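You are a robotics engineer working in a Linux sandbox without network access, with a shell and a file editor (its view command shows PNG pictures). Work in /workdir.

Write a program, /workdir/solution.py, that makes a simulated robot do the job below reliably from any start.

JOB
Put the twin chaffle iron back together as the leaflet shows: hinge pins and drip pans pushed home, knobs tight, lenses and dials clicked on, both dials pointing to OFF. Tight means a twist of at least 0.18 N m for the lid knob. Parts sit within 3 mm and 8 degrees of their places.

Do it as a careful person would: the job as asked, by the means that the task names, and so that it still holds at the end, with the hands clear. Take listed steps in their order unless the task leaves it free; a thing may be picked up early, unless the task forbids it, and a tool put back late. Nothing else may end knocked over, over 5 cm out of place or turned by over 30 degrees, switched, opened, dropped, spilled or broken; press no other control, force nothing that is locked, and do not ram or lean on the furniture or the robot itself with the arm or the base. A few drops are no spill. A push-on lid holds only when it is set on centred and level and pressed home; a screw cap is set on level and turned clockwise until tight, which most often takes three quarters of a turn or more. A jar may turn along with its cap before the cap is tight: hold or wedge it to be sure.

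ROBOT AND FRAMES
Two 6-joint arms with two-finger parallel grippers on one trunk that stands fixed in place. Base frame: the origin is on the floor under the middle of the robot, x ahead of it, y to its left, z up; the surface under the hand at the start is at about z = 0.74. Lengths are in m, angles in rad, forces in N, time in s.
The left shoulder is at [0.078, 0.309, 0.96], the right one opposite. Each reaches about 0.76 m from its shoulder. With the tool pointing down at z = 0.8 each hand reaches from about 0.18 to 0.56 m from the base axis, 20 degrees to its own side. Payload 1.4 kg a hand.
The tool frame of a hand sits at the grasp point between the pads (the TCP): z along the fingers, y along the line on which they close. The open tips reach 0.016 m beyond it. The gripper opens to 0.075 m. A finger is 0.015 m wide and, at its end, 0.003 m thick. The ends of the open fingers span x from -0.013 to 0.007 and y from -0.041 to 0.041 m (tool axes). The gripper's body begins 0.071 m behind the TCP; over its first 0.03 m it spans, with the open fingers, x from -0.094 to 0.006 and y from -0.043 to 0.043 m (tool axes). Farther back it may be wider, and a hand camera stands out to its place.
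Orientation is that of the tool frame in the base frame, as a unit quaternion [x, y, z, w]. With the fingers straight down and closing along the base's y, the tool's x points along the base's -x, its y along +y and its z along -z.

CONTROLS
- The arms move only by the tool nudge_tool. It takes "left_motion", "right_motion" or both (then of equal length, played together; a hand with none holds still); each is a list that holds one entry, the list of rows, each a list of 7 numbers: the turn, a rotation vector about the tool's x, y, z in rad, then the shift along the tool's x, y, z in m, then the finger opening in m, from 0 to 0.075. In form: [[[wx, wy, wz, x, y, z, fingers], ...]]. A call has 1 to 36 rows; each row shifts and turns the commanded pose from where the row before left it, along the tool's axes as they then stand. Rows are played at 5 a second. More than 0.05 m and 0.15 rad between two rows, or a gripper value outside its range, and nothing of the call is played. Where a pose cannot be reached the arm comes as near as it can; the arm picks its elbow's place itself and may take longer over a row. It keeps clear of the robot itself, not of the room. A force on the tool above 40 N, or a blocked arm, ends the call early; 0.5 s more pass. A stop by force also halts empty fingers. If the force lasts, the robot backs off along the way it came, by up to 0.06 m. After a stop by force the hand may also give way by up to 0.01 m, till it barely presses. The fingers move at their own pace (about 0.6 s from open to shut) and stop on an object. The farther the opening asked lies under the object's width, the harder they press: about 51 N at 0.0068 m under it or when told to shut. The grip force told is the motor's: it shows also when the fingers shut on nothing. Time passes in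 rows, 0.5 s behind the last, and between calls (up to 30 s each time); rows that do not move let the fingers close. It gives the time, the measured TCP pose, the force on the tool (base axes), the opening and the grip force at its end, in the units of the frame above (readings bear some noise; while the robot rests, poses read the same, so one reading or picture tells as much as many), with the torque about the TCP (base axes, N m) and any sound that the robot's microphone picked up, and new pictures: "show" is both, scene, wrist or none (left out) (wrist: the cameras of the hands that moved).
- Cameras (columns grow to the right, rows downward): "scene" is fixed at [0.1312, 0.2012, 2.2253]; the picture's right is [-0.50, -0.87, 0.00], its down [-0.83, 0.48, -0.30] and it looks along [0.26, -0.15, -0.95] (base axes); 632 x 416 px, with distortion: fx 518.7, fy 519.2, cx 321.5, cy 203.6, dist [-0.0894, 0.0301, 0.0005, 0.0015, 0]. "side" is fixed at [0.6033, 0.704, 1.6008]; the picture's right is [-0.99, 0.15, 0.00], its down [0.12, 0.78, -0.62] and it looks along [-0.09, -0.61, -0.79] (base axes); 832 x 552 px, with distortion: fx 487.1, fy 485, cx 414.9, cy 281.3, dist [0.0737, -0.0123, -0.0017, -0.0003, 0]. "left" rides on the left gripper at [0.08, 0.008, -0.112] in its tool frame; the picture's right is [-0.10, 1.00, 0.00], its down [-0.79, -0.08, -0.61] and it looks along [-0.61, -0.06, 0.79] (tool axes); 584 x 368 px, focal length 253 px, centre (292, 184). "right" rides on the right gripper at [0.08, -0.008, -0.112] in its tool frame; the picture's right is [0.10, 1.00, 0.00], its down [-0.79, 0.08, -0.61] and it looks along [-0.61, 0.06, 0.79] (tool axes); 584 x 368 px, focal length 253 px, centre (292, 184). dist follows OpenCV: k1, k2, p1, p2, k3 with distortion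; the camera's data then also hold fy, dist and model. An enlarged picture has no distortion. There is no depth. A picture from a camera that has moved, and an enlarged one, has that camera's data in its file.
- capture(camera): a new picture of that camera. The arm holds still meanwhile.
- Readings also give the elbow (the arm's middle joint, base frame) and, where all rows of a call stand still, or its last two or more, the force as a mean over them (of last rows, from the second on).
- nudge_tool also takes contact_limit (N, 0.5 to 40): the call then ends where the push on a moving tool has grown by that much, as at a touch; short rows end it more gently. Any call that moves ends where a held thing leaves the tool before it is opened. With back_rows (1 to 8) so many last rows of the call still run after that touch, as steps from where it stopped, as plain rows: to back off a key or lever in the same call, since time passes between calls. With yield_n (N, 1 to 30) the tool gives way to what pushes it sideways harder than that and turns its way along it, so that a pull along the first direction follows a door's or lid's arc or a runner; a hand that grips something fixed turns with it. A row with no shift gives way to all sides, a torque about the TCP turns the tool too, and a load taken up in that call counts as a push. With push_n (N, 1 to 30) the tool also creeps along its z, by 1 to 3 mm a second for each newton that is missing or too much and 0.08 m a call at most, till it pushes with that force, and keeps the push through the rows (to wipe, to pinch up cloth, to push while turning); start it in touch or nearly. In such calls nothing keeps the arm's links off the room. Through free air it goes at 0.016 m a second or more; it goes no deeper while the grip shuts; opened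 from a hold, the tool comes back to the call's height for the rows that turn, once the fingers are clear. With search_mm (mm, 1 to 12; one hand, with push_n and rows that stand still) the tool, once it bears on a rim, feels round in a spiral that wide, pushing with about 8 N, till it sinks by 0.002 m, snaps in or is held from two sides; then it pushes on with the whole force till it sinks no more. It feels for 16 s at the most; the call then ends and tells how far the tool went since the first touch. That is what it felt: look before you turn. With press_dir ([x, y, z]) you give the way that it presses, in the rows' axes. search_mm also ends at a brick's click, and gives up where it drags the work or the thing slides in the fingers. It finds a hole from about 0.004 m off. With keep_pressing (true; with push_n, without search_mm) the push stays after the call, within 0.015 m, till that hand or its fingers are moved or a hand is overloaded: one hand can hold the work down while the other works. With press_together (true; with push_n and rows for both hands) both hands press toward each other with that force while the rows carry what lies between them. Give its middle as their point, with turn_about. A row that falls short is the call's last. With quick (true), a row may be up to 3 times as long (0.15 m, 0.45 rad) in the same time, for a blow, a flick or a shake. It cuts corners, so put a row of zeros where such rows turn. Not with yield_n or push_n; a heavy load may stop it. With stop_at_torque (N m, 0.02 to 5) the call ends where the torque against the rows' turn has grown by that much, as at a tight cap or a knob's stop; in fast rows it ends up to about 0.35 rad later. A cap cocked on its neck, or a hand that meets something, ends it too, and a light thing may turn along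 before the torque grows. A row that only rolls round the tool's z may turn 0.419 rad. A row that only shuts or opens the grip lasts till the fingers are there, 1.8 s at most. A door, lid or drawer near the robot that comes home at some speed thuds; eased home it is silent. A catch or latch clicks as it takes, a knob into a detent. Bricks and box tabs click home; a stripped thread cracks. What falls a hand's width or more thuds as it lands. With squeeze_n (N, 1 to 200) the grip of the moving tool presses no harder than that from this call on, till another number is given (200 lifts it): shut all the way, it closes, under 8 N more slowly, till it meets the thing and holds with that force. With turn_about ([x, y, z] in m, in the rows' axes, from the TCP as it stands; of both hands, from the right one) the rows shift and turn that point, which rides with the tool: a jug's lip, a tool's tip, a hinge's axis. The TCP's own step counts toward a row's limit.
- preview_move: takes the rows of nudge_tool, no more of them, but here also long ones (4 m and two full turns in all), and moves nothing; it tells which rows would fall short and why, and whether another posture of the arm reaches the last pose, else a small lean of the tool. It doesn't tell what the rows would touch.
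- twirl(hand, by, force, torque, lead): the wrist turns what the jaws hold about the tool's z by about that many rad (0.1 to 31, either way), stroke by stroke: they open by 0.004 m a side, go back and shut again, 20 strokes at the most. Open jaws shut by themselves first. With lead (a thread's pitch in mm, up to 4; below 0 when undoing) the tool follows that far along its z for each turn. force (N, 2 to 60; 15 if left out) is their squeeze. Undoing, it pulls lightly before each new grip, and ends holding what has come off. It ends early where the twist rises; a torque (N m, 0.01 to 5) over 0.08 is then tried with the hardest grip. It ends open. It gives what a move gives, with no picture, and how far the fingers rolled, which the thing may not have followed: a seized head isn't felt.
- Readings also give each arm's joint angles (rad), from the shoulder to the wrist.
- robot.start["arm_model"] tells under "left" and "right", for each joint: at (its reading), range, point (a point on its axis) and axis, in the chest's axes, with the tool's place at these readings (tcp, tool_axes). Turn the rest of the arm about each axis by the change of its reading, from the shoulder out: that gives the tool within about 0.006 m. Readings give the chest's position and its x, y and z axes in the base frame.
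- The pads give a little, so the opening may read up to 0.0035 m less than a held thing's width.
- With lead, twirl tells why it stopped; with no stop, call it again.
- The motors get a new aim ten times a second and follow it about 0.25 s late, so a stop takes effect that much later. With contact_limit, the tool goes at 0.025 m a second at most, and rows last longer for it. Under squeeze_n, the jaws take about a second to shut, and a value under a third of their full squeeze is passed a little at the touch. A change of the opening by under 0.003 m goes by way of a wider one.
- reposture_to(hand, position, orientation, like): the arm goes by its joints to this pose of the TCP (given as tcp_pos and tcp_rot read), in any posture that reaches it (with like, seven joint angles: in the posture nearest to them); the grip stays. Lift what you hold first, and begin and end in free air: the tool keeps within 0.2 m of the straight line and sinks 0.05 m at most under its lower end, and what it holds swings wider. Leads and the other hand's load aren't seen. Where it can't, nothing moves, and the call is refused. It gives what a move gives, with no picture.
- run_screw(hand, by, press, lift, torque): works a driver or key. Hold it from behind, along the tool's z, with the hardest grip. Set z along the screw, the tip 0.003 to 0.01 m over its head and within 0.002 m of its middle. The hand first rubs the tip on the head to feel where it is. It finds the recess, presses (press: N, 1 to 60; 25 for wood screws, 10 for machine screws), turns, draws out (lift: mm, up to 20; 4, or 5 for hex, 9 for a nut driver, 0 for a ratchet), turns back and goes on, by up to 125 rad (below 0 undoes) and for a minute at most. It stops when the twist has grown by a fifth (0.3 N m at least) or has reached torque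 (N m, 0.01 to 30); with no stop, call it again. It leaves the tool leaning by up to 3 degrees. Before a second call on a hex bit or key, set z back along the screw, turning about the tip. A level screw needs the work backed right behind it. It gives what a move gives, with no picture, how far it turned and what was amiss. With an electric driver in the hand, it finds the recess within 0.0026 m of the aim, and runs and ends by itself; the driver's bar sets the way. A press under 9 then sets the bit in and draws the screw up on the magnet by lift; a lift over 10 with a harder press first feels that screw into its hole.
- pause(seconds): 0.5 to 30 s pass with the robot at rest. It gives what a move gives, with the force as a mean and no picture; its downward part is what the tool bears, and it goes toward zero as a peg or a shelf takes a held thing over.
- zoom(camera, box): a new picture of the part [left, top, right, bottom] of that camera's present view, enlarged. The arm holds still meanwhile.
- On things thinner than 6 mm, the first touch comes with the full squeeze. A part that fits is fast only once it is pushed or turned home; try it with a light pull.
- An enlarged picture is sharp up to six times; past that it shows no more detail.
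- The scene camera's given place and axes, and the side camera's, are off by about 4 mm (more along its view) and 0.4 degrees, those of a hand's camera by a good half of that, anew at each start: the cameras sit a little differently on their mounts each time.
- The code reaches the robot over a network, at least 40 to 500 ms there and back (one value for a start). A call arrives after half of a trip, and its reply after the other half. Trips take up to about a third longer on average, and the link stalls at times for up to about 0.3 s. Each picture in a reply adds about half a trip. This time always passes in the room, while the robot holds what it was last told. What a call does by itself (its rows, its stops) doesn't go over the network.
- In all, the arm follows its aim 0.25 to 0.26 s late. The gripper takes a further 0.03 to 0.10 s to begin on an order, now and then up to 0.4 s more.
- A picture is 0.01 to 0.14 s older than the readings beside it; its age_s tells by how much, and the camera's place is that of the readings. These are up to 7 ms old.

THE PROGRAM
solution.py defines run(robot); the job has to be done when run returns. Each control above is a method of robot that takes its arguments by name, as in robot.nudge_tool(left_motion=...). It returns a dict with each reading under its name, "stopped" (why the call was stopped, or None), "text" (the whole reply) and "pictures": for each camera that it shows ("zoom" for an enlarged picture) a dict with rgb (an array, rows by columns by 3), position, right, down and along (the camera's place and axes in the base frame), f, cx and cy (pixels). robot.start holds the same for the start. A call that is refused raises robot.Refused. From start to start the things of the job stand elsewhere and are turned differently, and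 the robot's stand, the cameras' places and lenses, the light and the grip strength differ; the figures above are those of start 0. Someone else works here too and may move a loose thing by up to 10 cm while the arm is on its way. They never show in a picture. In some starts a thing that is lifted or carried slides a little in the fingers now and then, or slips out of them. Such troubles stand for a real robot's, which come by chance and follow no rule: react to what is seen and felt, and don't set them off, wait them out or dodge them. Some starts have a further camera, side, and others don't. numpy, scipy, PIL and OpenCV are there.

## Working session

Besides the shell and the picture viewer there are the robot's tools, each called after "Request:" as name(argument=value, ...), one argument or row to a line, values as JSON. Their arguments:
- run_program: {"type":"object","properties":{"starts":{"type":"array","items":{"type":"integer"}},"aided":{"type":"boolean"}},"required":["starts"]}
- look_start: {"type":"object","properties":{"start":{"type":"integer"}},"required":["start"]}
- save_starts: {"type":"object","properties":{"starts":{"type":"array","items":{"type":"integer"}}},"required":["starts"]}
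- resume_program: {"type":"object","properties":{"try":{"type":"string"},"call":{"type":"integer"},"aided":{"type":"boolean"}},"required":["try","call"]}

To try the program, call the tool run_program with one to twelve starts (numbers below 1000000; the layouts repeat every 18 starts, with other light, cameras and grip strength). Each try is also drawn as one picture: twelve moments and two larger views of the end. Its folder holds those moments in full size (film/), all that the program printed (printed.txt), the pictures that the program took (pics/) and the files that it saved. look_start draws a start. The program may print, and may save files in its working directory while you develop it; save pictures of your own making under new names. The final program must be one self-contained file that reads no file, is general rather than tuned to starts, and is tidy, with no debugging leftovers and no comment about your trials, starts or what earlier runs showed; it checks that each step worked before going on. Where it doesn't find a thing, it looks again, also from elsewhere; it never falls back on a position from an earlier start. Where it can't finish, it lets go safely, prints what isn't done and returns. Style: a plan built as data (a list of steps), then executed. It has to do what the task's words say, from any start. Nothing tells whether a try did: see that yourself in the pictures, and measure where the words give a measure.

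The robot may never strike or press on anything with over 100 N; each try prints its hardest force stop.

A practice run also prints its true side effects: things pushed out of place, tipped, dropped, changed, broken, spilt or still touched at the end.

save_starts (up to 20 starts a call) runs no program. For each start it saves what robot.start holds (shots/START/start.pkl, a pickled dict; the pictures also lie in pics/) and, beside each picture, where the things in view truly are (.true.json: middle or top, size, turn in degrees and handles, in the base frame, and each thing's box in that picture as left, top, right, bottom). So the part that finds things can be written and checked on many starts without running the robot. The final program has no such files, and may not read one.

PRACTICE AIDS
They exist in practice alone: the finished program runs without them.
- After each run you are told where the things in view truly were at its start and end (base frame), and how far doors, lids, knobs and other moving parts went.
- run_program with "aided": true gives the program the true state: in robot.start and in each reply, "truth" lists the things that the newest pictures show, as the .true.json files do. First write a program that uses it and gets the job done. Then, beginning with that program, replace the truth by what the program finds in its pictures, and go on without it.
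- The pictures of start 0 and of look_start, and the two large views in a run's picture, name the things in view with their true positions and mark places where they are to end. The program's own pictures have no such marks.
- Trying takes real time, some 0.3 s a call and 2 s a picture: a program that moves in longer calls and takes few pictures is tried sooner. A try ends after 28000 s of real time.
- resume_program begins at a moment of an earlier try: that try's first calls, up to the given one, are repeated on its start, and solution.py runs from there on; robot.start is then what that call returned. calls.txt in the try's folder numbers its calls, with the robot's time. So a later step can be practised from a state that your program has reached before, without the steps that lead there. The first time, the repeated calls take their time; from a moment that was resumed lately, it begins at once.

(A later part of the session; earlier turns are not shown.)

```bash
cd /workdir; cat src/a_geom.py src/e_arm.py
```

```text
"""Puts the twin chaffle iron together as its leaflet shows.

The scene camera maps the table top and finds the parts. The speckles of that map and the
edges of the iron tell each hand camera where it truly is, which corrects the arms' readings.
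Every part is measured in the fingers, set in place by feel, and looked at afterwards.
"""
import math
from dataclasses import dataclass, field

import cv2
import numpy as np
from scipy.spatial import ConvexHull

cv2.setNumThreads(1)

MM = 1e-3
DEG = math.pi / 180
TABLE = 0.74
UP = np.array([0.0, 0.0, 1.0])


class Setback(Exception):
    """A move or a check did not come off; the step may be tried anew."""


# ---------------------------------------------------------------- poses

def unit(v):
    v = np.asarray(v, float)
    return v / np.maximum(np.linalg.norm(v, axis=-1, keepdims=True), 1e-12)


def wrap(angle):
    return (angle + math.pi) % (2 * math.pi) - math.pi


def rotation(vector):
    return cv2.Rodrigues(np.asarray(vector, float).reshape(3, 1))[0]


def rotation_vector(matrix):
    sine = 0.5 * np.array([matrix[2, 1] - matrix[1, 2], matrix[0, 2] - matrix[2, 0], matrix[1, 0] - matrix[0, 1]])
    size, cosine = np.linalg.norm(sine), 0.5 * (np.trace(matrix) - 1)
    if cosine < -0.9:
        return cv2.Rodrigues(np.ascontiguousarray(matrix))[0].ravel()
    return sine * (math.atan2(size, cosine) / size if size > 1e-12 else 1.0)


def turn(axis, angle):
    """4 x 4 turns about the x, y or z axis (0, 1, 2), for one angle or an array of them."""
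    angle = np.asarray(angle, float)
    out = np.zeros(angle.shape + (4, 4))
    i, j = (axis + 1) % 3, (axis + 2) % 3
    out[..., axis, axis] = out[..., 3, 3] = 1
    out[..., i, i] = out[..., j, j] = np.cos(angle)
    out[..., j, i] = np.sin(angle)
    out[..., i, j] = -out[..., j, i]
    return out


def shift(x, y=None, z=None):
    out = np.eye(4)
    out[:3, 3] = x if y is None else (x, y, z)
    return out


def flat_pose(x, y, z, yaw):
    """An upright pose, or an array of them."""
    out = turn(2, yaw + 0 * (x + y + z))
    out[..., 0, 3], out[..., 1, 3], out[..., 2, 3] = x, y, z
    return out


def inverse(pose):
    out = np.eye(4)
    out[:3, :3] = pose[:3, :3].T
    out[:3, 3] = -pose[:3, :3].T @ pose[:3, 3]
    return out


def apply(pose, points):
    """Points moved by one pose, or a row of points for each of an array of poses."""
    if pose.ndim == 2:
        return np.asarray(points, float) @ pose[:3, :3].T + pose[:3, 3]
    return points @ pose[..., :3, :3].swapaxes(-1, -2) + pose[..., None, :3, 3]


def yaw_of(pose):
    return math.atan2(pose[1, 0] - pose[0, 1], pose[0, 0] + pose[1, 1])


def tilt_of(pose):
    return math.acos(min(1.0, max(-1.0, pose[2, 2])))


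def twisted(pose, twist):
    """The pose shifted by twist[:3] and turned about its own origin by twist[3:], in outer axes."""
    out = pose.copy()
    out[:3, :3] = rotation(twist[3:]) @ pose[:3, :3]
    out[:3, 3] += twist[:3]
    return out


def twist_between(start, end):
    return np.r_[end[:3, 3] - start[:3, 3], rotation_vector(end[:3, :3] @ start[:3, :3].T)]


def lever(arms):
    """Matrices that take a twist about an origin to the motion of points at these offsets."""
    arms = np.asarray(arms, float)
    out = np.zeros(arms.shape[:-1] + (3, 6))
    for i in range(3):
        j, k = (i + 1) % 3, (i + 2) % 3
        out[..., i, i] = 1
        out[..., i, 3 + j] = arms[..., k]
        out[..., i, 3 + k] = -arms[..., j]
    return out


def carry_twist(offset):
    """Takes a twist about one origin to the same motion about an origin at this offset."""
    out = np.eye(6)
    out[:3] = lever(offset)
    return out


def spread(shift_mm, turn_deg, axes=None):
    """Covariance of a twist with these standard deviations along and about the given axes."""
    sd = np.r_[np.broadcast_to(shift_mm, 3) * MM, np.broadcast_to(turn_deg, 3) * DEG]
    frame = np.kron(np.eye(2), np.eye(3) if axes is None else axes[:3, :3])
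    return frame @ np.diag(sd ** 2) @ frame.T


def carried(cover, origin, point):
    """The covariance of a twist about one origin, as one about another point."""
    carry = carry_twist(point - origin)
    return carry @ cover @ carry.T


def line(start, end, steps):
    twist = twist_between(start, end)
    return [twisted(start, twist * (i + 1) / steps) for i in range(steps)]


# ---------------------------------------------------------------- arm kinematics

JOINT_LOW = np.array([-2.583, -1.535, 0.035, -1.535, 0.035, -2.059])
JOINT_HIGH = np.array([3.019, 2.059, 3.054, 1.535, 3.106, 2.059])
UPPER_ARM, FOREARM, ELBOW_BEND = 0.264, math.hypot(0.245, 0.06), math.atan2(0.06, 0.245)
WRIST_LINK, TOOL_OFFSET = 0.074, np.array([0.044, 0.0, 0.1663])
LINK_OFFSETS = [shift(0.02, 0, 0), shift(0, 0, UPPER_ARM), shift(-0.06, 0, 0.245), shift(0, 0, WRIST_LINK),
                np.eye(4), shift(TOOL_OFFSET)]
JOINT_AXES = (2, 1, 1, 1, 0, 2)
POINTING_DOWN = np.diag([-1.0, 1.0, -1.0, 1.0])


def shoulder(side):
    """Side is 1 for the left arm and -1 for the right."""
    return np.array([0.06, 0.3 * side, 0.96])


def chain(side, joints):
    """Tool pose, joint positions and joint axes."""
    signs = (-side, 1, 1, 1, -side, -side)
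    pose, points, axes = shift(shoulder(side)), np.zeros((6, 3)), np.zeros((6, 3))
    for i, axis in enumerate(JOINT_AXES):
        points[i], axes[i] = pose[:3, 3], signs[i] * pose[:3, axis]
        pose = pose @ turn(axis, signs[i] * (joints[i] - (math.pi / 2 if i == 4 else 0))) @ LINK_OFFSETS[i]
    return pose, points, axes


def jacobian(points, axes, at):
    return np.vstack([np.cross(axes, at - points).T, axes.T])


def solve_joints(side, poses):
    """Joint angles for one tool pose or an array of them; the arm is stretched toward what is out of reach."""
    turns = poses[..., :3, :3]
    wrist = poses[..., :3, 3] - turns @ TOOL_OFFSET - shoulder(side)
    swing = np.arctan2(wrist[..., 1], wrist[..., 0])
    local = turn(2, -swing)[..., :3, :3] @ turns
    pitch = np.arctan2(local[..., 0, 2], local[..., 2, 2]) % (2 * math.pi)
    lean = -np.arcsin(np.clip(local[..., 1, 2], -1, 1))
    roll = np.arctan2(local[..., 1, 0], local[..., 1, 1])
    out = np.hypot(wrist[..., 0], wrist[..., 1]) - 0.02 - WRIST_LINK * np.sin(pitch)
    up = wrist[..., 2] - WRIST_LINK * np.cos(pitch)
    cosine = (out ** 2 + up ** 2 - UPPER_ARM ** 2 - FOREARM ** 2) / (2 * UPPER_ARM * FOREARM)
    elbow = np.arccos(np.clip(cosine, -1, math.cos(0.16)))
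    lift = np.arctan2(out, up) - np.arctan2(FOREARM * np.sin(elbow), UPPER_ARM + FOREARM * np.cos(elbow))
    return np.stack([-side * swing, lift, elbow + ELBOW_BEND, pitch - lift - elbow - ELBOW_BEND,
                     math.pi / 2 - side * lean, -side * roll], -1)


def joint_room(joints):
    """How far the joints are from their ends (rad) and the arm from its full stretch (dm); negative if beyond."""
    room = np.minimum(joints - JOINT_LOW, JOINT_HIGH - joints).min(-1)
    return np.minimum(room, 10 * (UPPER_ARM + FOREARM) * (math.cos(0.08) - np.cos((joints[..., 2] - ELBOW_BEND) / 2)))


def body_gap(tools):
    """How far the hand, at each tool pose, keeps from the shelf that the arms stand on and from their feet."""
    balls = np.array([(-80, -32, -86, 26), (-80, 32, -86, 26), (-8, -32, -86, 26), (-8, 32, -86, 26), (-44, 0, -125, 40),
                      (-44, 0, -185, 40), (80, 0, -112, 20), (0, 38, 12, 5), (0, -38, 12, 5), (-45, 0, -30, 45)]) * MM
    x, y, z = np.moveaxis(apply(tools, balls[:, :3]), -1, 0)
    shelf = np.maximum(np.maximum(x - 0.171, np.abs(y) - 0.43), z - 0.864)
    foot = np.maximum(np.hypot(x - 0.06, np.abs(y) - 0.3) - 0.068, z - 1.0)
    return (np.minimum(shelf, foot) - balls[:, 3]).min(-1)


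def hand_turn(heading, tilt):
    """Fingers down with the camera at the back, leaning by tilt toward the heading."""
    return turn(2, heading) @ turn(1, -np.asarray(tilt, float)) @ POINTING_DOWN



# ---------------------------------------------------------------- one arm

STIFFNESS = np.array([80.0, 80.0, 80.0, 10.0, 10.0, 10.0])
WIDE = 0.075


def quaternion_turn(quaternion):
    x, y, z, w = quaternion
    return rotation(unit([x, y, z]) * 2 * math.atan2(math.sqrt(x * x + y * y + z * z), w))


def turn_quaternion(matrix):
    vector = rotation_vector(matrix)
    angle = np.linalg.norm(vector)
    return [*(unit(vector) * math.sin(angle / 2)), math.cos(angle / 2)]


def weight_torques(side, joints):
    """Rough torques (N m) that the arm's own weight puts on its joints."""
    pose, points, axes = chain(side, joints)
    masses = np.array([0.0, 1.3, 1.0, 0.45, 0.4, 0.65])
    middles = np.vstack([(points[:4] + points[1:5]) / 2, points[4] + np.outer((0.02, 0.08), pose[:3, 2])])
    beyond = np.cumsum(masses[::-1])[::-1]
    moment = np.cumsum((middles * masses[:, None])[::-1], 0)[::-1] - points * beyond[:, None]
    return 9.81 * (moment[:, 0] * axes[:, 1] - moment[:, 1] * axes[:, 0])


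class Calibration:
    """Where the tool truly is for given joint readings: a Kalman filter over the arm's hidden errors.

    The state holds, for each joint, an offset, a sag under weight, a scale error, play and a passing
    error, and then the errors of the arm's foot and of the tool's seat.
    """
    MIDDLE = np.array([0.0, 0.4, 1.6, 0.7, 1.57, 0.0])
    JOINTS, PASSING, FOOT, SEAT = slice(0, 30), slice(24, 30), slice(30, 36), slice(36, 42)
    DRIFT = np.array([1.0, 1.0, 1.0, 1.8, 1.8, 1.8]) * 1e-3

    def __init__(self, side):
        self.side, self.state, self.way = side, np.zeros(42), np.zeros(6)
        self.state[6:24] = np.array([0, 0.7, 0, 5, 5, 0, 0, -1, 0, 0, -5, 0, -2.3, -0.5, -0.2, -0.3, -0.7, -0.4]) * 1e-3
        self.cover = np.diag(np.r_[[0.03] * 6, 0, 1e-3, 2e-3, 5e-3, 4e-3, 2e-3, [4e-3] * 6, [6e-4] * 6,
                                   self.DRIFT, [6e-3] * 3, 6e-3, 0.015, 6e-3, [2e-3] * 3, [5e-3] * 3] ** 2)

    def terms(self, joints):
        return np.hstack([np.diag(t) for t in (np.ones(6), weight_torques(self.side, joints),
                                                joints - self.MIDDLE, self.way, np.ones(6))])

    def errors(self, joints):
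        return self.terms(joints) @ self.state[self.JOINTS]

    def ends(self):
        foot = shift(shoulder(self.side))
        return twisted(foot, self.state[self.FOOT]) @ inverse(foot), twisted(np.eye(4), self.state[self.SEAT])

    def tool(self, joints):
        """The true tool pose and how it changes with the state."""
        foot, seat = self.ends()
        pose, points, axes = chain(self.side, joints + self.errors(joints))
        slope = np.hstack([jacobian(points, axes, pose[:3, 3]) @ self.terms(joints),
                           carry_twist(pose[:3, 3] - shoulder(self.side)), np.kron(np.eye(2), pose[:3, :3])])
        return foot @ pose @ seat, slope

    def true_joints(self, poses):
        foot, seat = self.ends()
        return solve_joints(self.side, inverse(foot) @ poses @ inverse(seat))

    def room(self, poses):
        """The room to spare, for the joints and from the robot's body, at each of these true tool poses."""
        true = self.true_joints(poses)
        room = np.minimum(joint_room(true), joint_room(true - self.errors(self.MIDDLE)))
        return np.minimum(room, 10 * (body_gap(poses) - 0.018))

    def joints(self, pose):
        """The joint readings at which the tool is truly at this pose."""
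        true = self.true_joints(pose)
        return true - self.errors(true - self.errors(true))

    def take_up_play(self, change):
        self.way = np.clip(self.way + change / 3e-3, -1, 1)

    def moved(self, distance):
        """The passing errors are forgotten as the joints move on."""
        keep = np.ones(42)
        keep[self.PASSING] = 0.9 * math.exp(-distance / 0.4)
        self.state *= keep
        self.cover *= np.outer(keep, keep)
        self.cover[self.PASSING, self.PASSING] += np.diag(self.DRIFT ** 2 * (1 - keep[self.PASSING] ** 2))

    def update(self, joints, seen, info):
        """Takes in a tool pose that was seen with this information matrix."""
        before = self.state.copy()
        for _ in range(3):
            pose, slope = self.tool(joints)
            gain = self.cover @ slope.T @ np.linalg.solve(info @ slope @ self.cover @ slope.T + np.eye(6), info)
            self.state = before + gain @ (twist_between(pose, seen) + slope @ (self.state - before))
        self.cover -= gain @ slope @ self.cover
        self.cover = 0.5 * (self.cover + self.cover.T) + np.diag(np.r_[[2e-4] * 6, np.zeros(36)] ** 2)


class Lag:
    """How far each joint stays behind its command: by its sag, and by its friction in the way that it goes."""
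    SCATTER = np.array([1.2, 2.5, 3.5, 3.5, 1.5, 1.5]) * 1e-3

    def __init__(self):
        self.state = np.c_[np.zeros(6), (5.0, 12.0, 6.0, 6.0, 6.0, 6.0)] * 1e-3
        self.cover = np.tile(np.diag([5e-3, 3e-3]) ** 2, (6, 1, 1))

    def __call__(self, ways):
        return self.state[:, 0] + ways * self.state[:, 1]

    def unsettle(self, amount):
        self.cover += np.diag([1.0, 0.05]) * (amount * self.SCATTER[:, None, None]) ** 2

    def learn(self, ways, lags):
        for i in np.flatnonzero(ways):
            row = np.array([1, ways[i]])
            gain = self.cover[i] @ row / (row @ self.cover[i] @ row + self.SCATTER[i] ** 2)
            self.state[i] += gain * np.clip(lags[i] - row @ self.state[i], -0.025, 0.025)
            self.cover[i] -= np.outer(gain, row @ self.cover[i])


class Arm:
    """Moves one arm in true poses, allowing for its hidden errors, soft joints and friction."""
    STILL = np.array([0.6, 1.0, 1.2, 2.0, 2.0, 3.0]) * 1e-3

    def __init__(self, robot, name):
        self.robot, self.name, self.side = robot, name, 1 if name == "left" else -1
        self.calibration, self.lag = Calibration(self.side), Lag()
        self.opening, self.joints, self.ways = WIDE, None, np.zeros(6)
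        self.read(robot.start)
        self.aim, self.in_step = self.joints.copy(), False

    def read(self, reply):
        pose = shift(np.array(reply[self.name + "_tcp_pos"], float))
        pose[:3, :3] = quaternion_turn(reply[self.name + "_tcp_rot"])
        joints = np.array(reply[self.name + "_joint angles"], float)[[0, 1, 3, 4, 5, 6]]
        rough, points, axes = chain(self.side, joints)
        slope, trust = jacobian(points, axes, rough[:3, 3]), np.array([100, 100, 100, 2, 2, 2.0])
        joints += np.linalg.solve(slope.T * trust @ slope + np.eye(6), slope.T * trust @ twist_between(rough, pose))
        if self.joints is not None:
            self.calibration.moved(np.linalg.norm(joints - self.joints))
        self.joints, self.reply, self.width = joints, reply, float(reply[self.name + "_width"])

    @property
    def pose(self):
        return self.calibration.tool(self.joints)[0]

    def fall_in_step(self, joints):
        """Goes to these joint angles by an absolute move, after which the commanded pose is known."""
        pose = chain(self.side, joints)[0]
        self.read(self.robot.reposture_to(hand=self.name, position=pose[:3, 3].tolist(),
                                          orientation=[float(v) for v in turn_quaternion(pose[:3, :3])],
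                                          like=np.insert(joints, 2, 0.0).tolist()))
        self.aim, self.in_step = joints.copy(), True

    def play(self, aims, opening=None, **options):
        """Plays commanded joint angles, a row each; a stop of any kind is a setback."""
        self.opening = self.opening if opening is None else float(np.clip(opening, 0, WIDE))
        rows, last, before = [], self.aim, chain(self.side, self.aim)[0]
        for aim in np.clip(aims, JOINT_LOW + 0.003, JOINT_HIGH - 0.003):
            step = np.abs(aim - last)
            size = twist_between(before, chain(self.side, aim)[0])
            count = math.ceil(max(np.linalg.norm(size[:3]) / 0.044, np.linalg.norm(size[3:]) / 0.135, step.max() / 0.25, 1))
            for share in np.arange(1, count + 1) / count:
                pose = chain(self.side, last + share * (aim - last))[0]
                change = inverse(before) @ pose
                rows.append([*rotation_vector(change[:3, :3]).tolist(), *change[:3, 3].tolist(), self.opening])
                before = pose
            last = aim
        sounds = ""
        for first in range(0, len(rows), 36):
            more = options if first + 36 >= len(rows) else {}
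            self.read(self.robot.nudge_tool(**{self.name + "_motion": [rows[first:first + 36]]}, **more))
            sounds += self.reply["text"]
            if self.reply["stopped"] or "out of reach" in self.reply["text"]:
                self.aim, self.in_step = self.joints.copy(), "now the measured one" in str(self.reply["stopped"])
                raise Setback(f"the {self.name} arm was stopped: {self.reply['stopped'] or 'out of reach'}")
        self.aim = last
        return sounds

    def yielding(self, joints, wrench, at):
        """How far the commanded joints must lead to put this force and torque on a point (in tool axes)."""
        pose, points, axes = chain(self.side, joints)
        return jacobian(points, axes, apply(pose, at)).T @ wrench / STIFFNESS

    def exerted(self, at):
        """The force and torque that the arm puts on a point (in tool axes), judged by how far its joints lag."""
        pose, points, axes = chain(self.side, self.joints)
        return np.linalg.solve(jacobian(points, axes, apply(pose, at)).T, STIFFNESS * (self.aim - self.joints - self.lag(self.ways)))

    def follow(self, poses, wrench=None, at=(0, 0, 0), **options):
        """Passes true tool poses, a row each, leading each joint by its lag in the way that it goes.

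        A wrench, built up along the way, presses on a point given in tool axes. With none the arm is
        in free air, and its lag is learnt.
        """
        if not self.in_step:
            self.fall_in_step(self.joints + self.lag(0))
        aims, start, reached, ways = [], self.joints, self.joints, np.zeros(6)
        for i, pose in enumerate(poses):
            change = self.calibration.joints(pose) - reached
            going = np.abs(change) > self.STILL
            self.calibration.take_up_play(going * change)
            ways = np.where(going, np.sign(change), ways)
            reached = np.where(going, self.calibration.joints(pose), reached)
            push = 0 if wrench is None else self.yielding(reached, wrench, at) * (i + 1) / len(poses)
            aims.append(reached + self.lag(ways) + push)
        self.ways = ways
        sounds = self.play(aims + aims[-1:], **options)
        self.lag.unsettle(0.3 + 2 * min(np.linalg.norm(self.joints - start), 1))
        if wrench is None:
            self.lag.learn(ways, self.aim - self.joints)
        return sounds
```

```bash
cd /workdir; cat src/f_parts.py src/f_steps.py src/i_hand.py
```

```text
# ---------------------------------------------------------------- the iron, its parts and the hand

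WELL, HINGE, POSTS = (74, 14), (90, 72), (28, 120, -82)


def base_shape():
    shape = Shape(4)
    shape.block((-148, 148), (-106, 106), (0, 34))
    shape.paint("black", np.vstack([mesh([0], (-50, 80), [34]), mesh(np.linspace(-140, 140, 9), (-98, 98), [34]),
                                    mesh((-140, 140), (-60, -30, 60), [34])]))
    shape.paint("white", np.vstack([around(9, 42, 4, side * WELL[0], WELL[1]) for side in (1, -1)]))
    shape.paint("table", np.vstack([mesh(np.linspace(-140, 140, 6), (-118, 118), [17]), mesh((-160, 160), (-90, -30, 30, 90), [17])]))
    for side in (1, -1):
        x, y = side * WELL[0], WELL[1]
        shape.barrel((-144, side * 104.2, 31.8), (144, side * 104.2, 31.8), 2)
        shape.barrel((side * 146.2, -102, 31.8), (side * 146.2, 102, 31.8), 2)
        shape.tube(x, y, 53, 60, 34, 50)
        shape.tube(x, y, 0, 19, 34, 42)
        for radius, z in ((60, 50), (55.4, 50), (53, 47.3), (19, 34), (19, 41), (17.5, 42)):
            shape.circle((x, y, z), radius)
        for hand in (1, -1):
            shape.frame(shape.block((x + 11 * hand, x + 19 * hand), (78, 102), (34, 82)))
            shape.frame(shape.solid([[(x + hand * u, end, z) for u, z in ((9, 34), (9, 47.5), (11.5, 50), (13, 50), (13, 34))]
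                                     for end in (-66, -50)]))
            shape.stroke((x + 30 * hand, -106, 10), (x + 30 * hand, -106, 28))
            for face in (11, 19):
                shape.circle((x + face * hand, *HINGE), 3.4, axis=0)
        shape.stroke((x - 30, -106, 28), (x + 30, -106, 28))
        for post in POSTS[:2]:
            shape.tube(side * post, POSTS[2], 0, 3, 34, 43)
            shape.barrel((side * post, POSTS[2], 34), (side * post, POSTS[2], 41), 3)
    return shape


def ring_shape():
    shape = Shape(2)
    shape.tube(0, 0, 20, 29, 0, 7)
    shape.tube(0, 0, 23, 26, 0, 8.5)
    for radius, z in ((29, 0), (29, 7.1), (20.2, 7.1), (20.2, 0)):
        shape.circle((0, 0, z), radius)
    shape.paint("copper", around(24.5, 9, 16))
    shape.paint("table", np.vstack([around(35, 4, 10), around(10, 4, 6)]))
    return shape


def lower_shape():
    shape = Shape(2.5)
    shape.tube(0, 0, 0, 52, 0, 9)
    shape.tube(0, 0, 48.5, 52, 0, 12)
    for radius, z in ((52, 12), (48.5, 12), (52, 0)):
        shape.circle((0, 0, z), radius)
    shape.frame(shape.block((-8, 8), (-88, -62), (1, 17)))
    shape.frame(shape.block((-6, 6), (-62, -51), (3, 12)))
    shape.paint("black", np.vstack([around(3, 9, 4), around(47, 11, 12), mesh((-4, 4), (-84, -79, -74, -67), [13])]))
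    shape.paint("table", np.vstack([around(59, 6, 10), mesh((-16, 16), (-80, -68), [8])]))
    return shape


def upper_shape():
    shape = Shape(2.5)
    for inner, outer, low, high in ((0, 52, 0, 8), (41, 45, 8, 20), (0, 11, 8, 20), (0, 3, 20, 48)):
        shape.tube(0, 0, inner, outer, low, high)
    for radius, z, weight in ((52, 0, 1), (52, 8, 1), (41, 20, 1), (45, 20, 1), (41, 8, 0.5), (45, 8, 0.5), (11, 20, 1),
                              (11, 8, 1), (3, 20, 1), (2.2, 48, 1)):
        shape.circle((0, 0, z), radius, weight)
    shape.barrel((0, 0, 8), (0, 0, 20), 11)
    shape.barrel((0, 0, 21), (0, 0, 46), 3)
    shape.frame(shape.block((-10, 10), (51, 72), (2, 6)))
    shape.paint("black", np.vstack([around(25, 8, 4), around(47, 8, 12), mesh((-6, 0, 6), (61, 68), [6])]))
    shape.paint("table", np.vstack([around(59, 6, 10), mesh((-16, 16), [66], [4]), mesh((-4, 4), (78, 83), [4])]))
    return shape


def lid_shape(colour):
    shape = Shape(2.5)
    for outer, high in ((59, 14), (56, 18), (52, 21), (17, 30.5)):
        shape.tube(0, 0, 0, outer, 0, high)
    shape.rounded((0, 0, 12.7), 52, 7)
    for radius, z in ((59, 0), (17, 20), (16.2, 30.5), (3.8, 30.5)):
        shape.circle((0, 0, z), radius)
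    for radius in (27.4, 29.6, 35.4, 37.6, 43.4, 45.6):
        shape.circle((0, 0, 20.7), radius, 0.4)
    shape.barrel((0, 0, 20), (0, 0, 29.5), 17)
    shape.frame(shape.block((-10, 10), (57, 86), (0, 18)))
    shape.paint(colour, np.vstack([around(52, 20, 12), around(23, 20, 4)]))
    shape.paint("black", mesh((-6, 0, 6), (70, 76, 82), [15]))
    shape.paint("table", np.vstack([around(67, 8, 10), mesh((-19, 19), [78], [9])]))
    return shape


def pin_shape():
    shape = Shape(1.5)
    hexagon = around(8 / math.cos(30 * DEG), 0, 6)
    shape.frame(shape.solid([np.c_[np.full(6, x), hexagon[:, 1], 8 + hexagon[:, 0]] for x in (-31, -13)]))
    shape.solid([np.c_[np.full(6, x), 0.3 * hexagon[:, 1], 8 + 0.3 * hexagon[:, 0]] for x in (-13, 29)])
    shape.barrel((-12, 0, 8), (24, 0, 8), 3)
    shape.barrel((25, 0, 8), (31, 0, 8), 3, 1)
    shape.stroke((31, -1, 8), (31, 1, 8), 2)
    shape.paint("steel", np.vstack([mesh((-22, -27, -17), (0, -4, 4), [13]), mesh(np.linspace(-7, 24, 9), [0], [9])]))
    shape.paint("table", np.vstack([mesh((-3, 10, 23), (-9, 9), [8]), mesh([-22], (-16, 16), [8]), mesh((-39, 37), (-2, 2), [8])]))
    return shape


def pan_shape():
    shape = Shape(2.5)
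    shape.frame(shape.block((-33, 33), (-22, -18), (0, 20)))
    shape.frame(shape.block((-9, 9), (-42, -22), (1, 17)))
    shape.block((-28, 28), (-18, 42), (0, 2))
    for wall in (((-28, -26.5), (-18, 42)), ((26.5, 28), (-18, 42)), ((-28, 28), (40.5, 42)), ((-28, 28), (-18, -16.5))):
        shape.block(*wall, (0, 15.5))
    for z in (1, 15.5):
        shape.stroke((-24, 42, z), (24, 42, z))
        for x in (-28, 28):
            shape.stroke((x, -14, z), (x, 38, z))
    shape.paint("steel", mesh((0, -21, 21), (12, -6, 35), [8]))
    shape.paint("black", np.vstack([mesh((-4, 4), (-38, -32, -26), [12]), mesh((-29, -17, 17, 29), [-20], [12])]))
    shape.paint("table", np.vstack([mesh((-35, 35), (0, 18, 36), [8]), mesh((-18, 0, 18), [49], [8]), mesh((-20, 20), [-35], [8])]))
    return shape


def can_shape(radius, height, colour):
    shape = Shape(1.2)
    shape.tube(0, 0, 0, radius, 0, height)
    shape.circle((0, 0, 0), radius)
    shape.circle((0, 0, height), radius - 0.3)
    shape.barrel((0, 0, 0), (0, 0, height), radius)
    shape.paint(colour, np.vstack([around(0.2 * radius, height, 2), around(0.7 * radius, height, 10)]))
    shape.paint("table", around(radius + 6, height / 2, 10))
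    return shape


def leaflet_shape(width):
    shape = Shape(10)
    shape.solid([[(x, y, z) for x, z in ((-2, 0), (157, 253), (175, 253), (175, 0))] for y in (-width / 2 - 3, width / 2 + 3)])
    return shape


FINGER = ((16, -7, 6, 3.0), (-11, -29.8, 6, 7.6), (-48, -63, 6.5, 22.7), (-71, -84, 6.5, 24.0))


def hand_shape(opening):
    """The fingers (given as cuts across them: z, least and most x, thickness) and the gripper's body."""
    shape = Shape(1.5)
    shape.block((-94, 10), (-62, 62), (-101, -62))
    for side in (1, -1):
        cuts = np.array([[(x, side * (opening / MM / 2 + y), z) for x, y in ((least, 0), (least, 3), (most, thick), (most, 0))]
                         for z, least, most, thick in FINGER])
        shape.solid(cuts[:2])
        shape.solid(cuts[1:])
        for run in (((5.8, 3.1, 15), (6, 7.6, -11), (6.45, 22.65, -48)), ((6, 0.6, 16), (6, 2.2, 16)),
                    ((5, 0, 16), (-7, -0.1, 16), (-37.4, 1.2, -20), (-66.7, 3.6, -52))):
            run = (np.array(run) + (0, opening / MM / 2, 0)) * (1, side, 1)
            for start, end in zip(run, run[1:]):
                shape.stroke(start, end)
    return shape


def hand_balls(opening):
    """Centres and radii of balls that fill the hand, its camera and the wrist, with more margin farther back."""
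    balls = [(x, y, -86, 19) for x in (-80, -56, -32, -8) for y in (-32, 0, 32)]
    balls += [(-44, 0, z, 40) for z in (-125, -165, -205)] + [(80, 0, -112, 24), (20, 0, -110, 14), (45, 0, -110, 14)]
    z, least, most, thick = np.array(FINGER)[::-1].T
    for at in (14.4, 10.5, 6, 0.5, -6, -14, -24, -37, -54):
        radius = np.interp(at, z, thick) / 2
        xs = np.linspace(np.interp(at, z, least) + radius, np.interp(at, z, most) - radius, 5 if at > -20 else 4)
        balls += [(x, side * (opening / MM / 2 + radius), at, radius + 0.03 * (14.4 - at)) for x in xs for side in (1, -1)]
    return np.array(balls) * MM


@dataclass
class Grips:
    """Tool poses in a part's frame, with the width that each grips and a cost for being less sure."""
    poses: np.ndarray
    widths: np.ndarray
    costs: np.ndarray


def grips(*families):
    """Each family: the point (mm) that the fingertips reach down to, width (mm), headings, lean, cost."""
    rows = []
    for point, width, headings, lean, cost in families:
        for heading, tilt in mesh(headings, np.arange(-15, 61, 5)):
            tip = np.array([np.clip(tilt / 6.5 - 1, -4, 5), 0, 16]) * MM
            pose = shift(np.array(point) * MM) @ turn(0, lean * DEG) @ hand_turn(heading * DEG, tilt * DEG) @ shift(-tip)
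            rows.append((pose, width * MM, cost + ((tilt - 15) / 40) ** 2))
    return Grips(*map(np.array, zip(*rows)))


@dataclass(eq=False)
class Kind:
    """A sort of part. The repeat is the turn after which it looks the same; 0 if it is round."""
    name: str
    shape: Shape
    repeat: float = 0.0
    grips: Grips = None


ANY, ALONG, ACROSS = np.arange(0, 360, 10), (90, 270), (0, 180)
BASE = Kind("base", base_shape(), 2 * math.pi)
RING = Kind("heating ring", ring_shape(), 0, grips(((0, 0, 2.6), 58, ANY, 0, 0)))
LOWER = Kind("lower plate", lower_shape(), 2 * math.pi,
             grips(((0, -77, 9.8), 16, ALONG, 0, 0), ((0, -75, 5), 16, ALONG, 0, 0), ((0, -75, 13.8), 26, ACROSS, 0, 4)))
UPPER = Kind("upper plate", upper_shape(), 2 * math.pi, grips(((0, 0, 11), 22, ANY, 0, 0)))
TEAL, YELLOW = (Kind(colour + " lid", lid_shape(colour), 2 * math.pi, grips(((0, 0, 23.5), 34, ANY, 0, 0)))
                for colour in ("teal", "yellow"))
PIN = Kind("hinge pin", pin_shape(), 2 * math.pi,
           grips(((-23, 0, 3.5), 18, ACROSS, 0, 0.5), ((-22, 0, 12.6), 18, ALONG, 0, 2),
                 *(((-23, side, 6.3), 16, ACROSS, 30 * side, 0) for side in (1, -1))))
PAN = Kind("drip pan", pan_shape(), 2 * math.pi,
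           grips(((0, -33, 5), 18, ALONG, 0, 0), ((0, -29.2, 6), 25.5, ACROSS, 0, 1), ((0, 0, 4), 56, ALONG, 0, 1)))
KNOB = Kind("lid knob", can_shape(15, 20, "black"), 0, grips(((0, 0, 6), 30, ANY, 0, 0)))
DIAL = Kind("heat dial", can_shape(15, 17.5, "white"), 2 * math.pi, grips(((0, 0, 5), 30, ANY, 0, 0)))
LENS = Kind("lamp lens", can_shape(8, 13.6, "amber"), 0, grips(((0, 0, 4), 16, ANY, 0, 0)))


# ---------------------------------------------------------------- the leaflet as a plan

@dataclass(eq=False)
class Step:
    """One part into one seat. Poses and ways are in the base's frame, lengths in mm.

    The part goes in along its way and first meets the iron when it is `entry` short of the seat; `key` is
    the point of it that has to be lined up best. `finish` names the skill that makes it fast.
    """
    kind: Kind
    where: str
    seat: np.ndarray
    entry: float
    key: tuple
    force: float
    finish: str = "rest"
    way: np.ndarray = field(default_factory=lambda: -UP)
    slack: float = 2.5

    def __str__(self):
        return f"{self.kind.name} ({self.where})"


def make_plan():
    sides = (("left", -1), ("right", 1))

    def at(x, y, z, yaw=0.0):
        return flat_pose(x * MM, y * MM, z * MM, yaw)

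    def in_well(side, z):
        return at(side * WELL[0], WELL[1], z)

    return [
        *(Step(RING, name, in_well(side, 34), 8, (0, 0, 0), 3) for name, side in sides),
        *(Step(LOWER, name, in_well(side, 43), 7, (0, -60, 0), 2) for name, side in sides),
        *(Step(UPPER, name, in_well(side, 55), 25, (0, 68, 2), 2, "centre") for name, side in sides),
        *(Step(lid, name, in_well(side, 62.5), 28, (0, 50, 0), 2.5, "centre") for lid, (name, side) in zip((TEAL, YELLOW), sides)),
        *(Step(PIN, name, at(side * (WELL[0] + 6), HINGE[0], HINGE[1] - 8, (side + 1) * math.pi / 2), 44, (29, 0, 8), 3,
               "shove", np.array([-side, 0.0, 0.0]), 5) for name, side in sides),
        *(Step(KNOB, name, in_well(side, 94), 9, (0, 0, 0), 2.5, "screw", slack=5.5) for name, side in sides),
        *(Step(LENS, name, at(side * POSTS[0], POSTS[2], 34), 10, (0, 0, 0), 2.5, "click", slack=4.5) for name, side in sides),
        *(Step(DIAL, name, at(side * POSTS[1], POSTS[2], 34), 10, (0, 0, 0), 2.5, "click", slack=4.5) for name, side in sides),
        *(Step(PAN, name, at(side * WELL[0], -88, 10), 60, (0, 42, 0), 3, "shove", np.array([0.0, 1.0, 0.0]), 5)
          for name, side in sides),
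    ]


PLAN = make_plan()


# ---------------------------------------------------------------- an arm with its camera, among the things

TIPS = np.array([0.0, 0.0, 0.016])


def raised(pose, height):
    return shift(0, 0, height) @ pose


def backed(tools, distance):
    """Tool poses drawn back upward in the plane of their fingers."""
    out = tools.copy()
    out[..., :3, 3] += distance * unit(UP - tools[..., :3, 1] * tools[..., 2:3, 1])
    return out


class Hand(Arm):
    """Travels clear of the things, looks at them, and keeps track of the part that it holds."""
    MOUNTS = {1: (-0.4966, -0.5477, 1.6011), -1: (-0.5332, -0.4838, 1.4148)}
    FINGERS_BOX = [146, 110, 438, 294]

    def __init__(self, robot, name, world):
        super().__init__(robot, name)
        self.world, self.load, self.held, self.table_colour = world, None, None, None
        self.mount = twisted(shift(0.0796, 0.0078 * self.side, -0.1118), np.r_[0, 0, 0, self.MOUNTS[self.side]])
        self.rest = shift(shoulder(self.side)) @ turn(2, 1.3 * self.side) @ shift(0.22, 0, 0.04) @ POINTING_DOWN

    def read(self, reply):
        super().read(reply)
        if getattr(self, "load", None):
            self.load.pose = self.pose @ self.held

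    @property
    def solid(self):
        return hand_shape(min(self.width, WIDE)), self.pose

    def balls(self, opening):
        balls = hand_balls(opening)
        if self.load:
            corners = apply(self.held, self.load.kind.shape.hull)
            balls = np.vstack([balls, np.c_[corners, np.full(len(corners), 3 * MM)]])
        return balls

    def travel(self, goal, opening=None, margin=0.012):
        """Goes to a pose, up at first and down at last, and no higher than it takes to clear all things."""
        balls = self.balls(max(self.width, opening or 0))
        start, end = self.calibration.true_joints(np.array([self.pose, goal]))
        count = 2 + math.ceil(np.abs(end - start) @ (0.5, 0.4, 0.3, 0.15, 0.12, 0.08) / 0.025)
        foot, seat = self.calibration.ends()
        path = np.array([foot @ chain(self.side, start + (end - start) * share)[0] @ seat
                         for share in 0.5 - 0.5 * np.cos(np.linspace(0, math.pi, count))])
        lifts, solids = np.zeros(count), self.world.solids(self.load)
        for _ in range(30):
            poses = path.copy()
            poses[:, 2, 3] += lifts
            close = (self.world.gaps(poses, balls, solids) < margin) | (body_gap(poses) < 0.02)
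            if not close.any():
                break
            lifts += 0.008 * close
            lifts = np.minimum(np.maximum.accumulate(lifts), np.maximum.accumulate(lifts[::-1])[::-1])
        else:
            raise Setback("there is no free way")
        path[:, 2, 3] += np.max([np.pad(lifts, 2, "edge")[i:i + count] for i in range(5)], axis=0)
        self.follow([*self.steps(self.pose, path[0]), *path, *self.steps(path[-1], goal)], opening=opening)

    @staticmethod
    def steps(start, end, length=0.015):
        """Poses along a line that slow down toward its end."""
        twist = twist_between(start, end)
        count = 2 + int(1.6 * max(np.linalg.norm(twist[:3]), 0.15 * np.linalg.norm(twist[3:])) / length)
        return [twisted(start, twist * math.sin(0.5 * math.pi * i / (count + 0.5)) / math.sin(0.5 * math.pi * count / (count + 0.5)))
                for i in range(1, count + 1)]

    def glide(self, goal, length=0.012, **options):
        return self.follow(self.steps(self.pose, goal, length), **options)

    def settle(self, goal, within):
        """Glides to a pose and corrects until the fingertips read as being there."""
        for _ in range(3):
            self.glide(goal, 0.006)
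            if np.linalg.norm(apply(goal, TIPS) - apply(self.pose, TIPS)) < within:
                break

    def grip(self, opening, **options):
        return self.play([self.aim], opening, **options)

    def park(self):
        if np.linalg.norm(self.pose[:3, 3] - self.rest[:3, 3]) > 0.05:
            self.travel(self.rest, margin=0.025)

    def doubt(self, point):
        """The covariance of the hand's pose, as a twist about this point."""
        pose, slope = self.calibration.tool(self.joints)
        return carried(slope @ self.calibration.cover @ slope.T, pose[:3, 3], point)

    def look(self):
        """Takes a picture; the table's speckles in it correct the arm's calibration."""
        view = View(self.robot.capture(camera=self.name)["pictures"][self.name], self.pose @ self.mount)
        eye = view.pose[:3, 3]
        bare = ~view.covered([self.solid, *self.world.solids()], 5)
        fit = self.world.map.locate(view, 4 * self.doubt(eye) + spread(1, 0.3), bare)
        if fit:
            seen = fit.pose @ inverse(self.mount)
            cover = carried(fit.cover + spread(0.3, 0.08), eye, seen[:3, 3])
            self.calibration.update(self.joints, seen, np.linalg.inv(cover))
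            bare &= self.world.table_mask(view)
            self.table_colour = np.median(Colours.features(view.rgb[None, bare > 0][:, ::5])[0], 0)
            self.read(self.reply)
        view.pose, view.located = self.pose @ self.mount, bool(fit)
        return view

    def zoom(self, view, points, most=4):
        box = zoom_box(view, np.clip(view.project(points)[0], 0, view.size), most)
        return View(self.robot.zoom(camera=self.name, box=box)["pictures"]["zoom"], view.pose)

    def get_bearings(self):
        """Measures the camera's mount on the fingers, then the arm's errors from a few poses over the table."""
        for i, (reach, swing, heading, tilt) in enumerate(((0.33, 0, 0, 0), (0.42, -0.4, 0.4, 15), (0.45, 0.2, -0.7, 30),
                                                           (0.36, -0.3, -1.3, 0), (0.48, -0.1, -0.1, 25))):
            place = shoulder(self.side) + reach * np.array([math.cos(swing), self.side * math.sin(swing), 0])
            self.travel(shift(*place[:2], TABLE + 0.15) @ hand_turn(heading * self.side, tilt * DEG), WIDE, 0.029)
            if i == 0:
                view = View(self.robot.zoom(camera=self.name, box=self.FINGERS_BOX)["pictures"]["zoom"], self.mount)
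                fit = fit_pose([view], hand_shape(WIDE), np.eye(4), spread((1.5, 1.5, 4), 0.25, self.mount))
                self.mount = inverse(fit.pose) @ self.mount if fit.seen > 0.3 else self.mount
            self.look()

    def see(self, thing, views, shift_mm, turn_deg):
        """Fits a thing that does not move with the hand; the result holds in the hand's present reckoning."""
        cover = spread(shift_mm, turn_deg) + self.doubt(thing.pose[:3, 3])
        return fit_pose(views, thing.kind.shape, thing.pose, cover, [self.solid, *self.world.solids(thing)])

    def see_load(self, views, shift_mm, turn_deg):
        """Fits the held part, which may have shifted along and turned about the tool's axes by so much."""
        cover = carried(spread(shift_mm, turn_deg, self.pose), apply(self.pose, (0, 0, 0.01)), self.load.pose[:3, 3])
        return fit_pose(views, *self.load.solid, cover, [self.solid, *self.world.solids(self.load)])

    def hold(self, thing, pose):
        self.load, self.held, thing.pose = thing, inverse(self.pose) @ pose, pose

    def shows(self, view, thing, pose):
        """How well the thing's colours show at this pose; None if too little of it is in view."""
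        colours, odds, total = Colours(view, self.table_colour), [], 0
        for colour, spots in thing.kind.shape.spots.items():
            if colour != "table":
                points, total = apply(pose, spots), total + len(spots)
                free = view.inside(view.project(points)[0], 2)
                for shape, place in (self.solid, *self.world.solids(thing)):
                    free &= ~shape.hides(apply(inverse(place), points), apply(inverse(place), view.pose[:3, 3]))
                odds += list(colours.at(colour, points[None])[0, free])
        return np.mean(odds) if len(odds) > 0.3 * total else None
```

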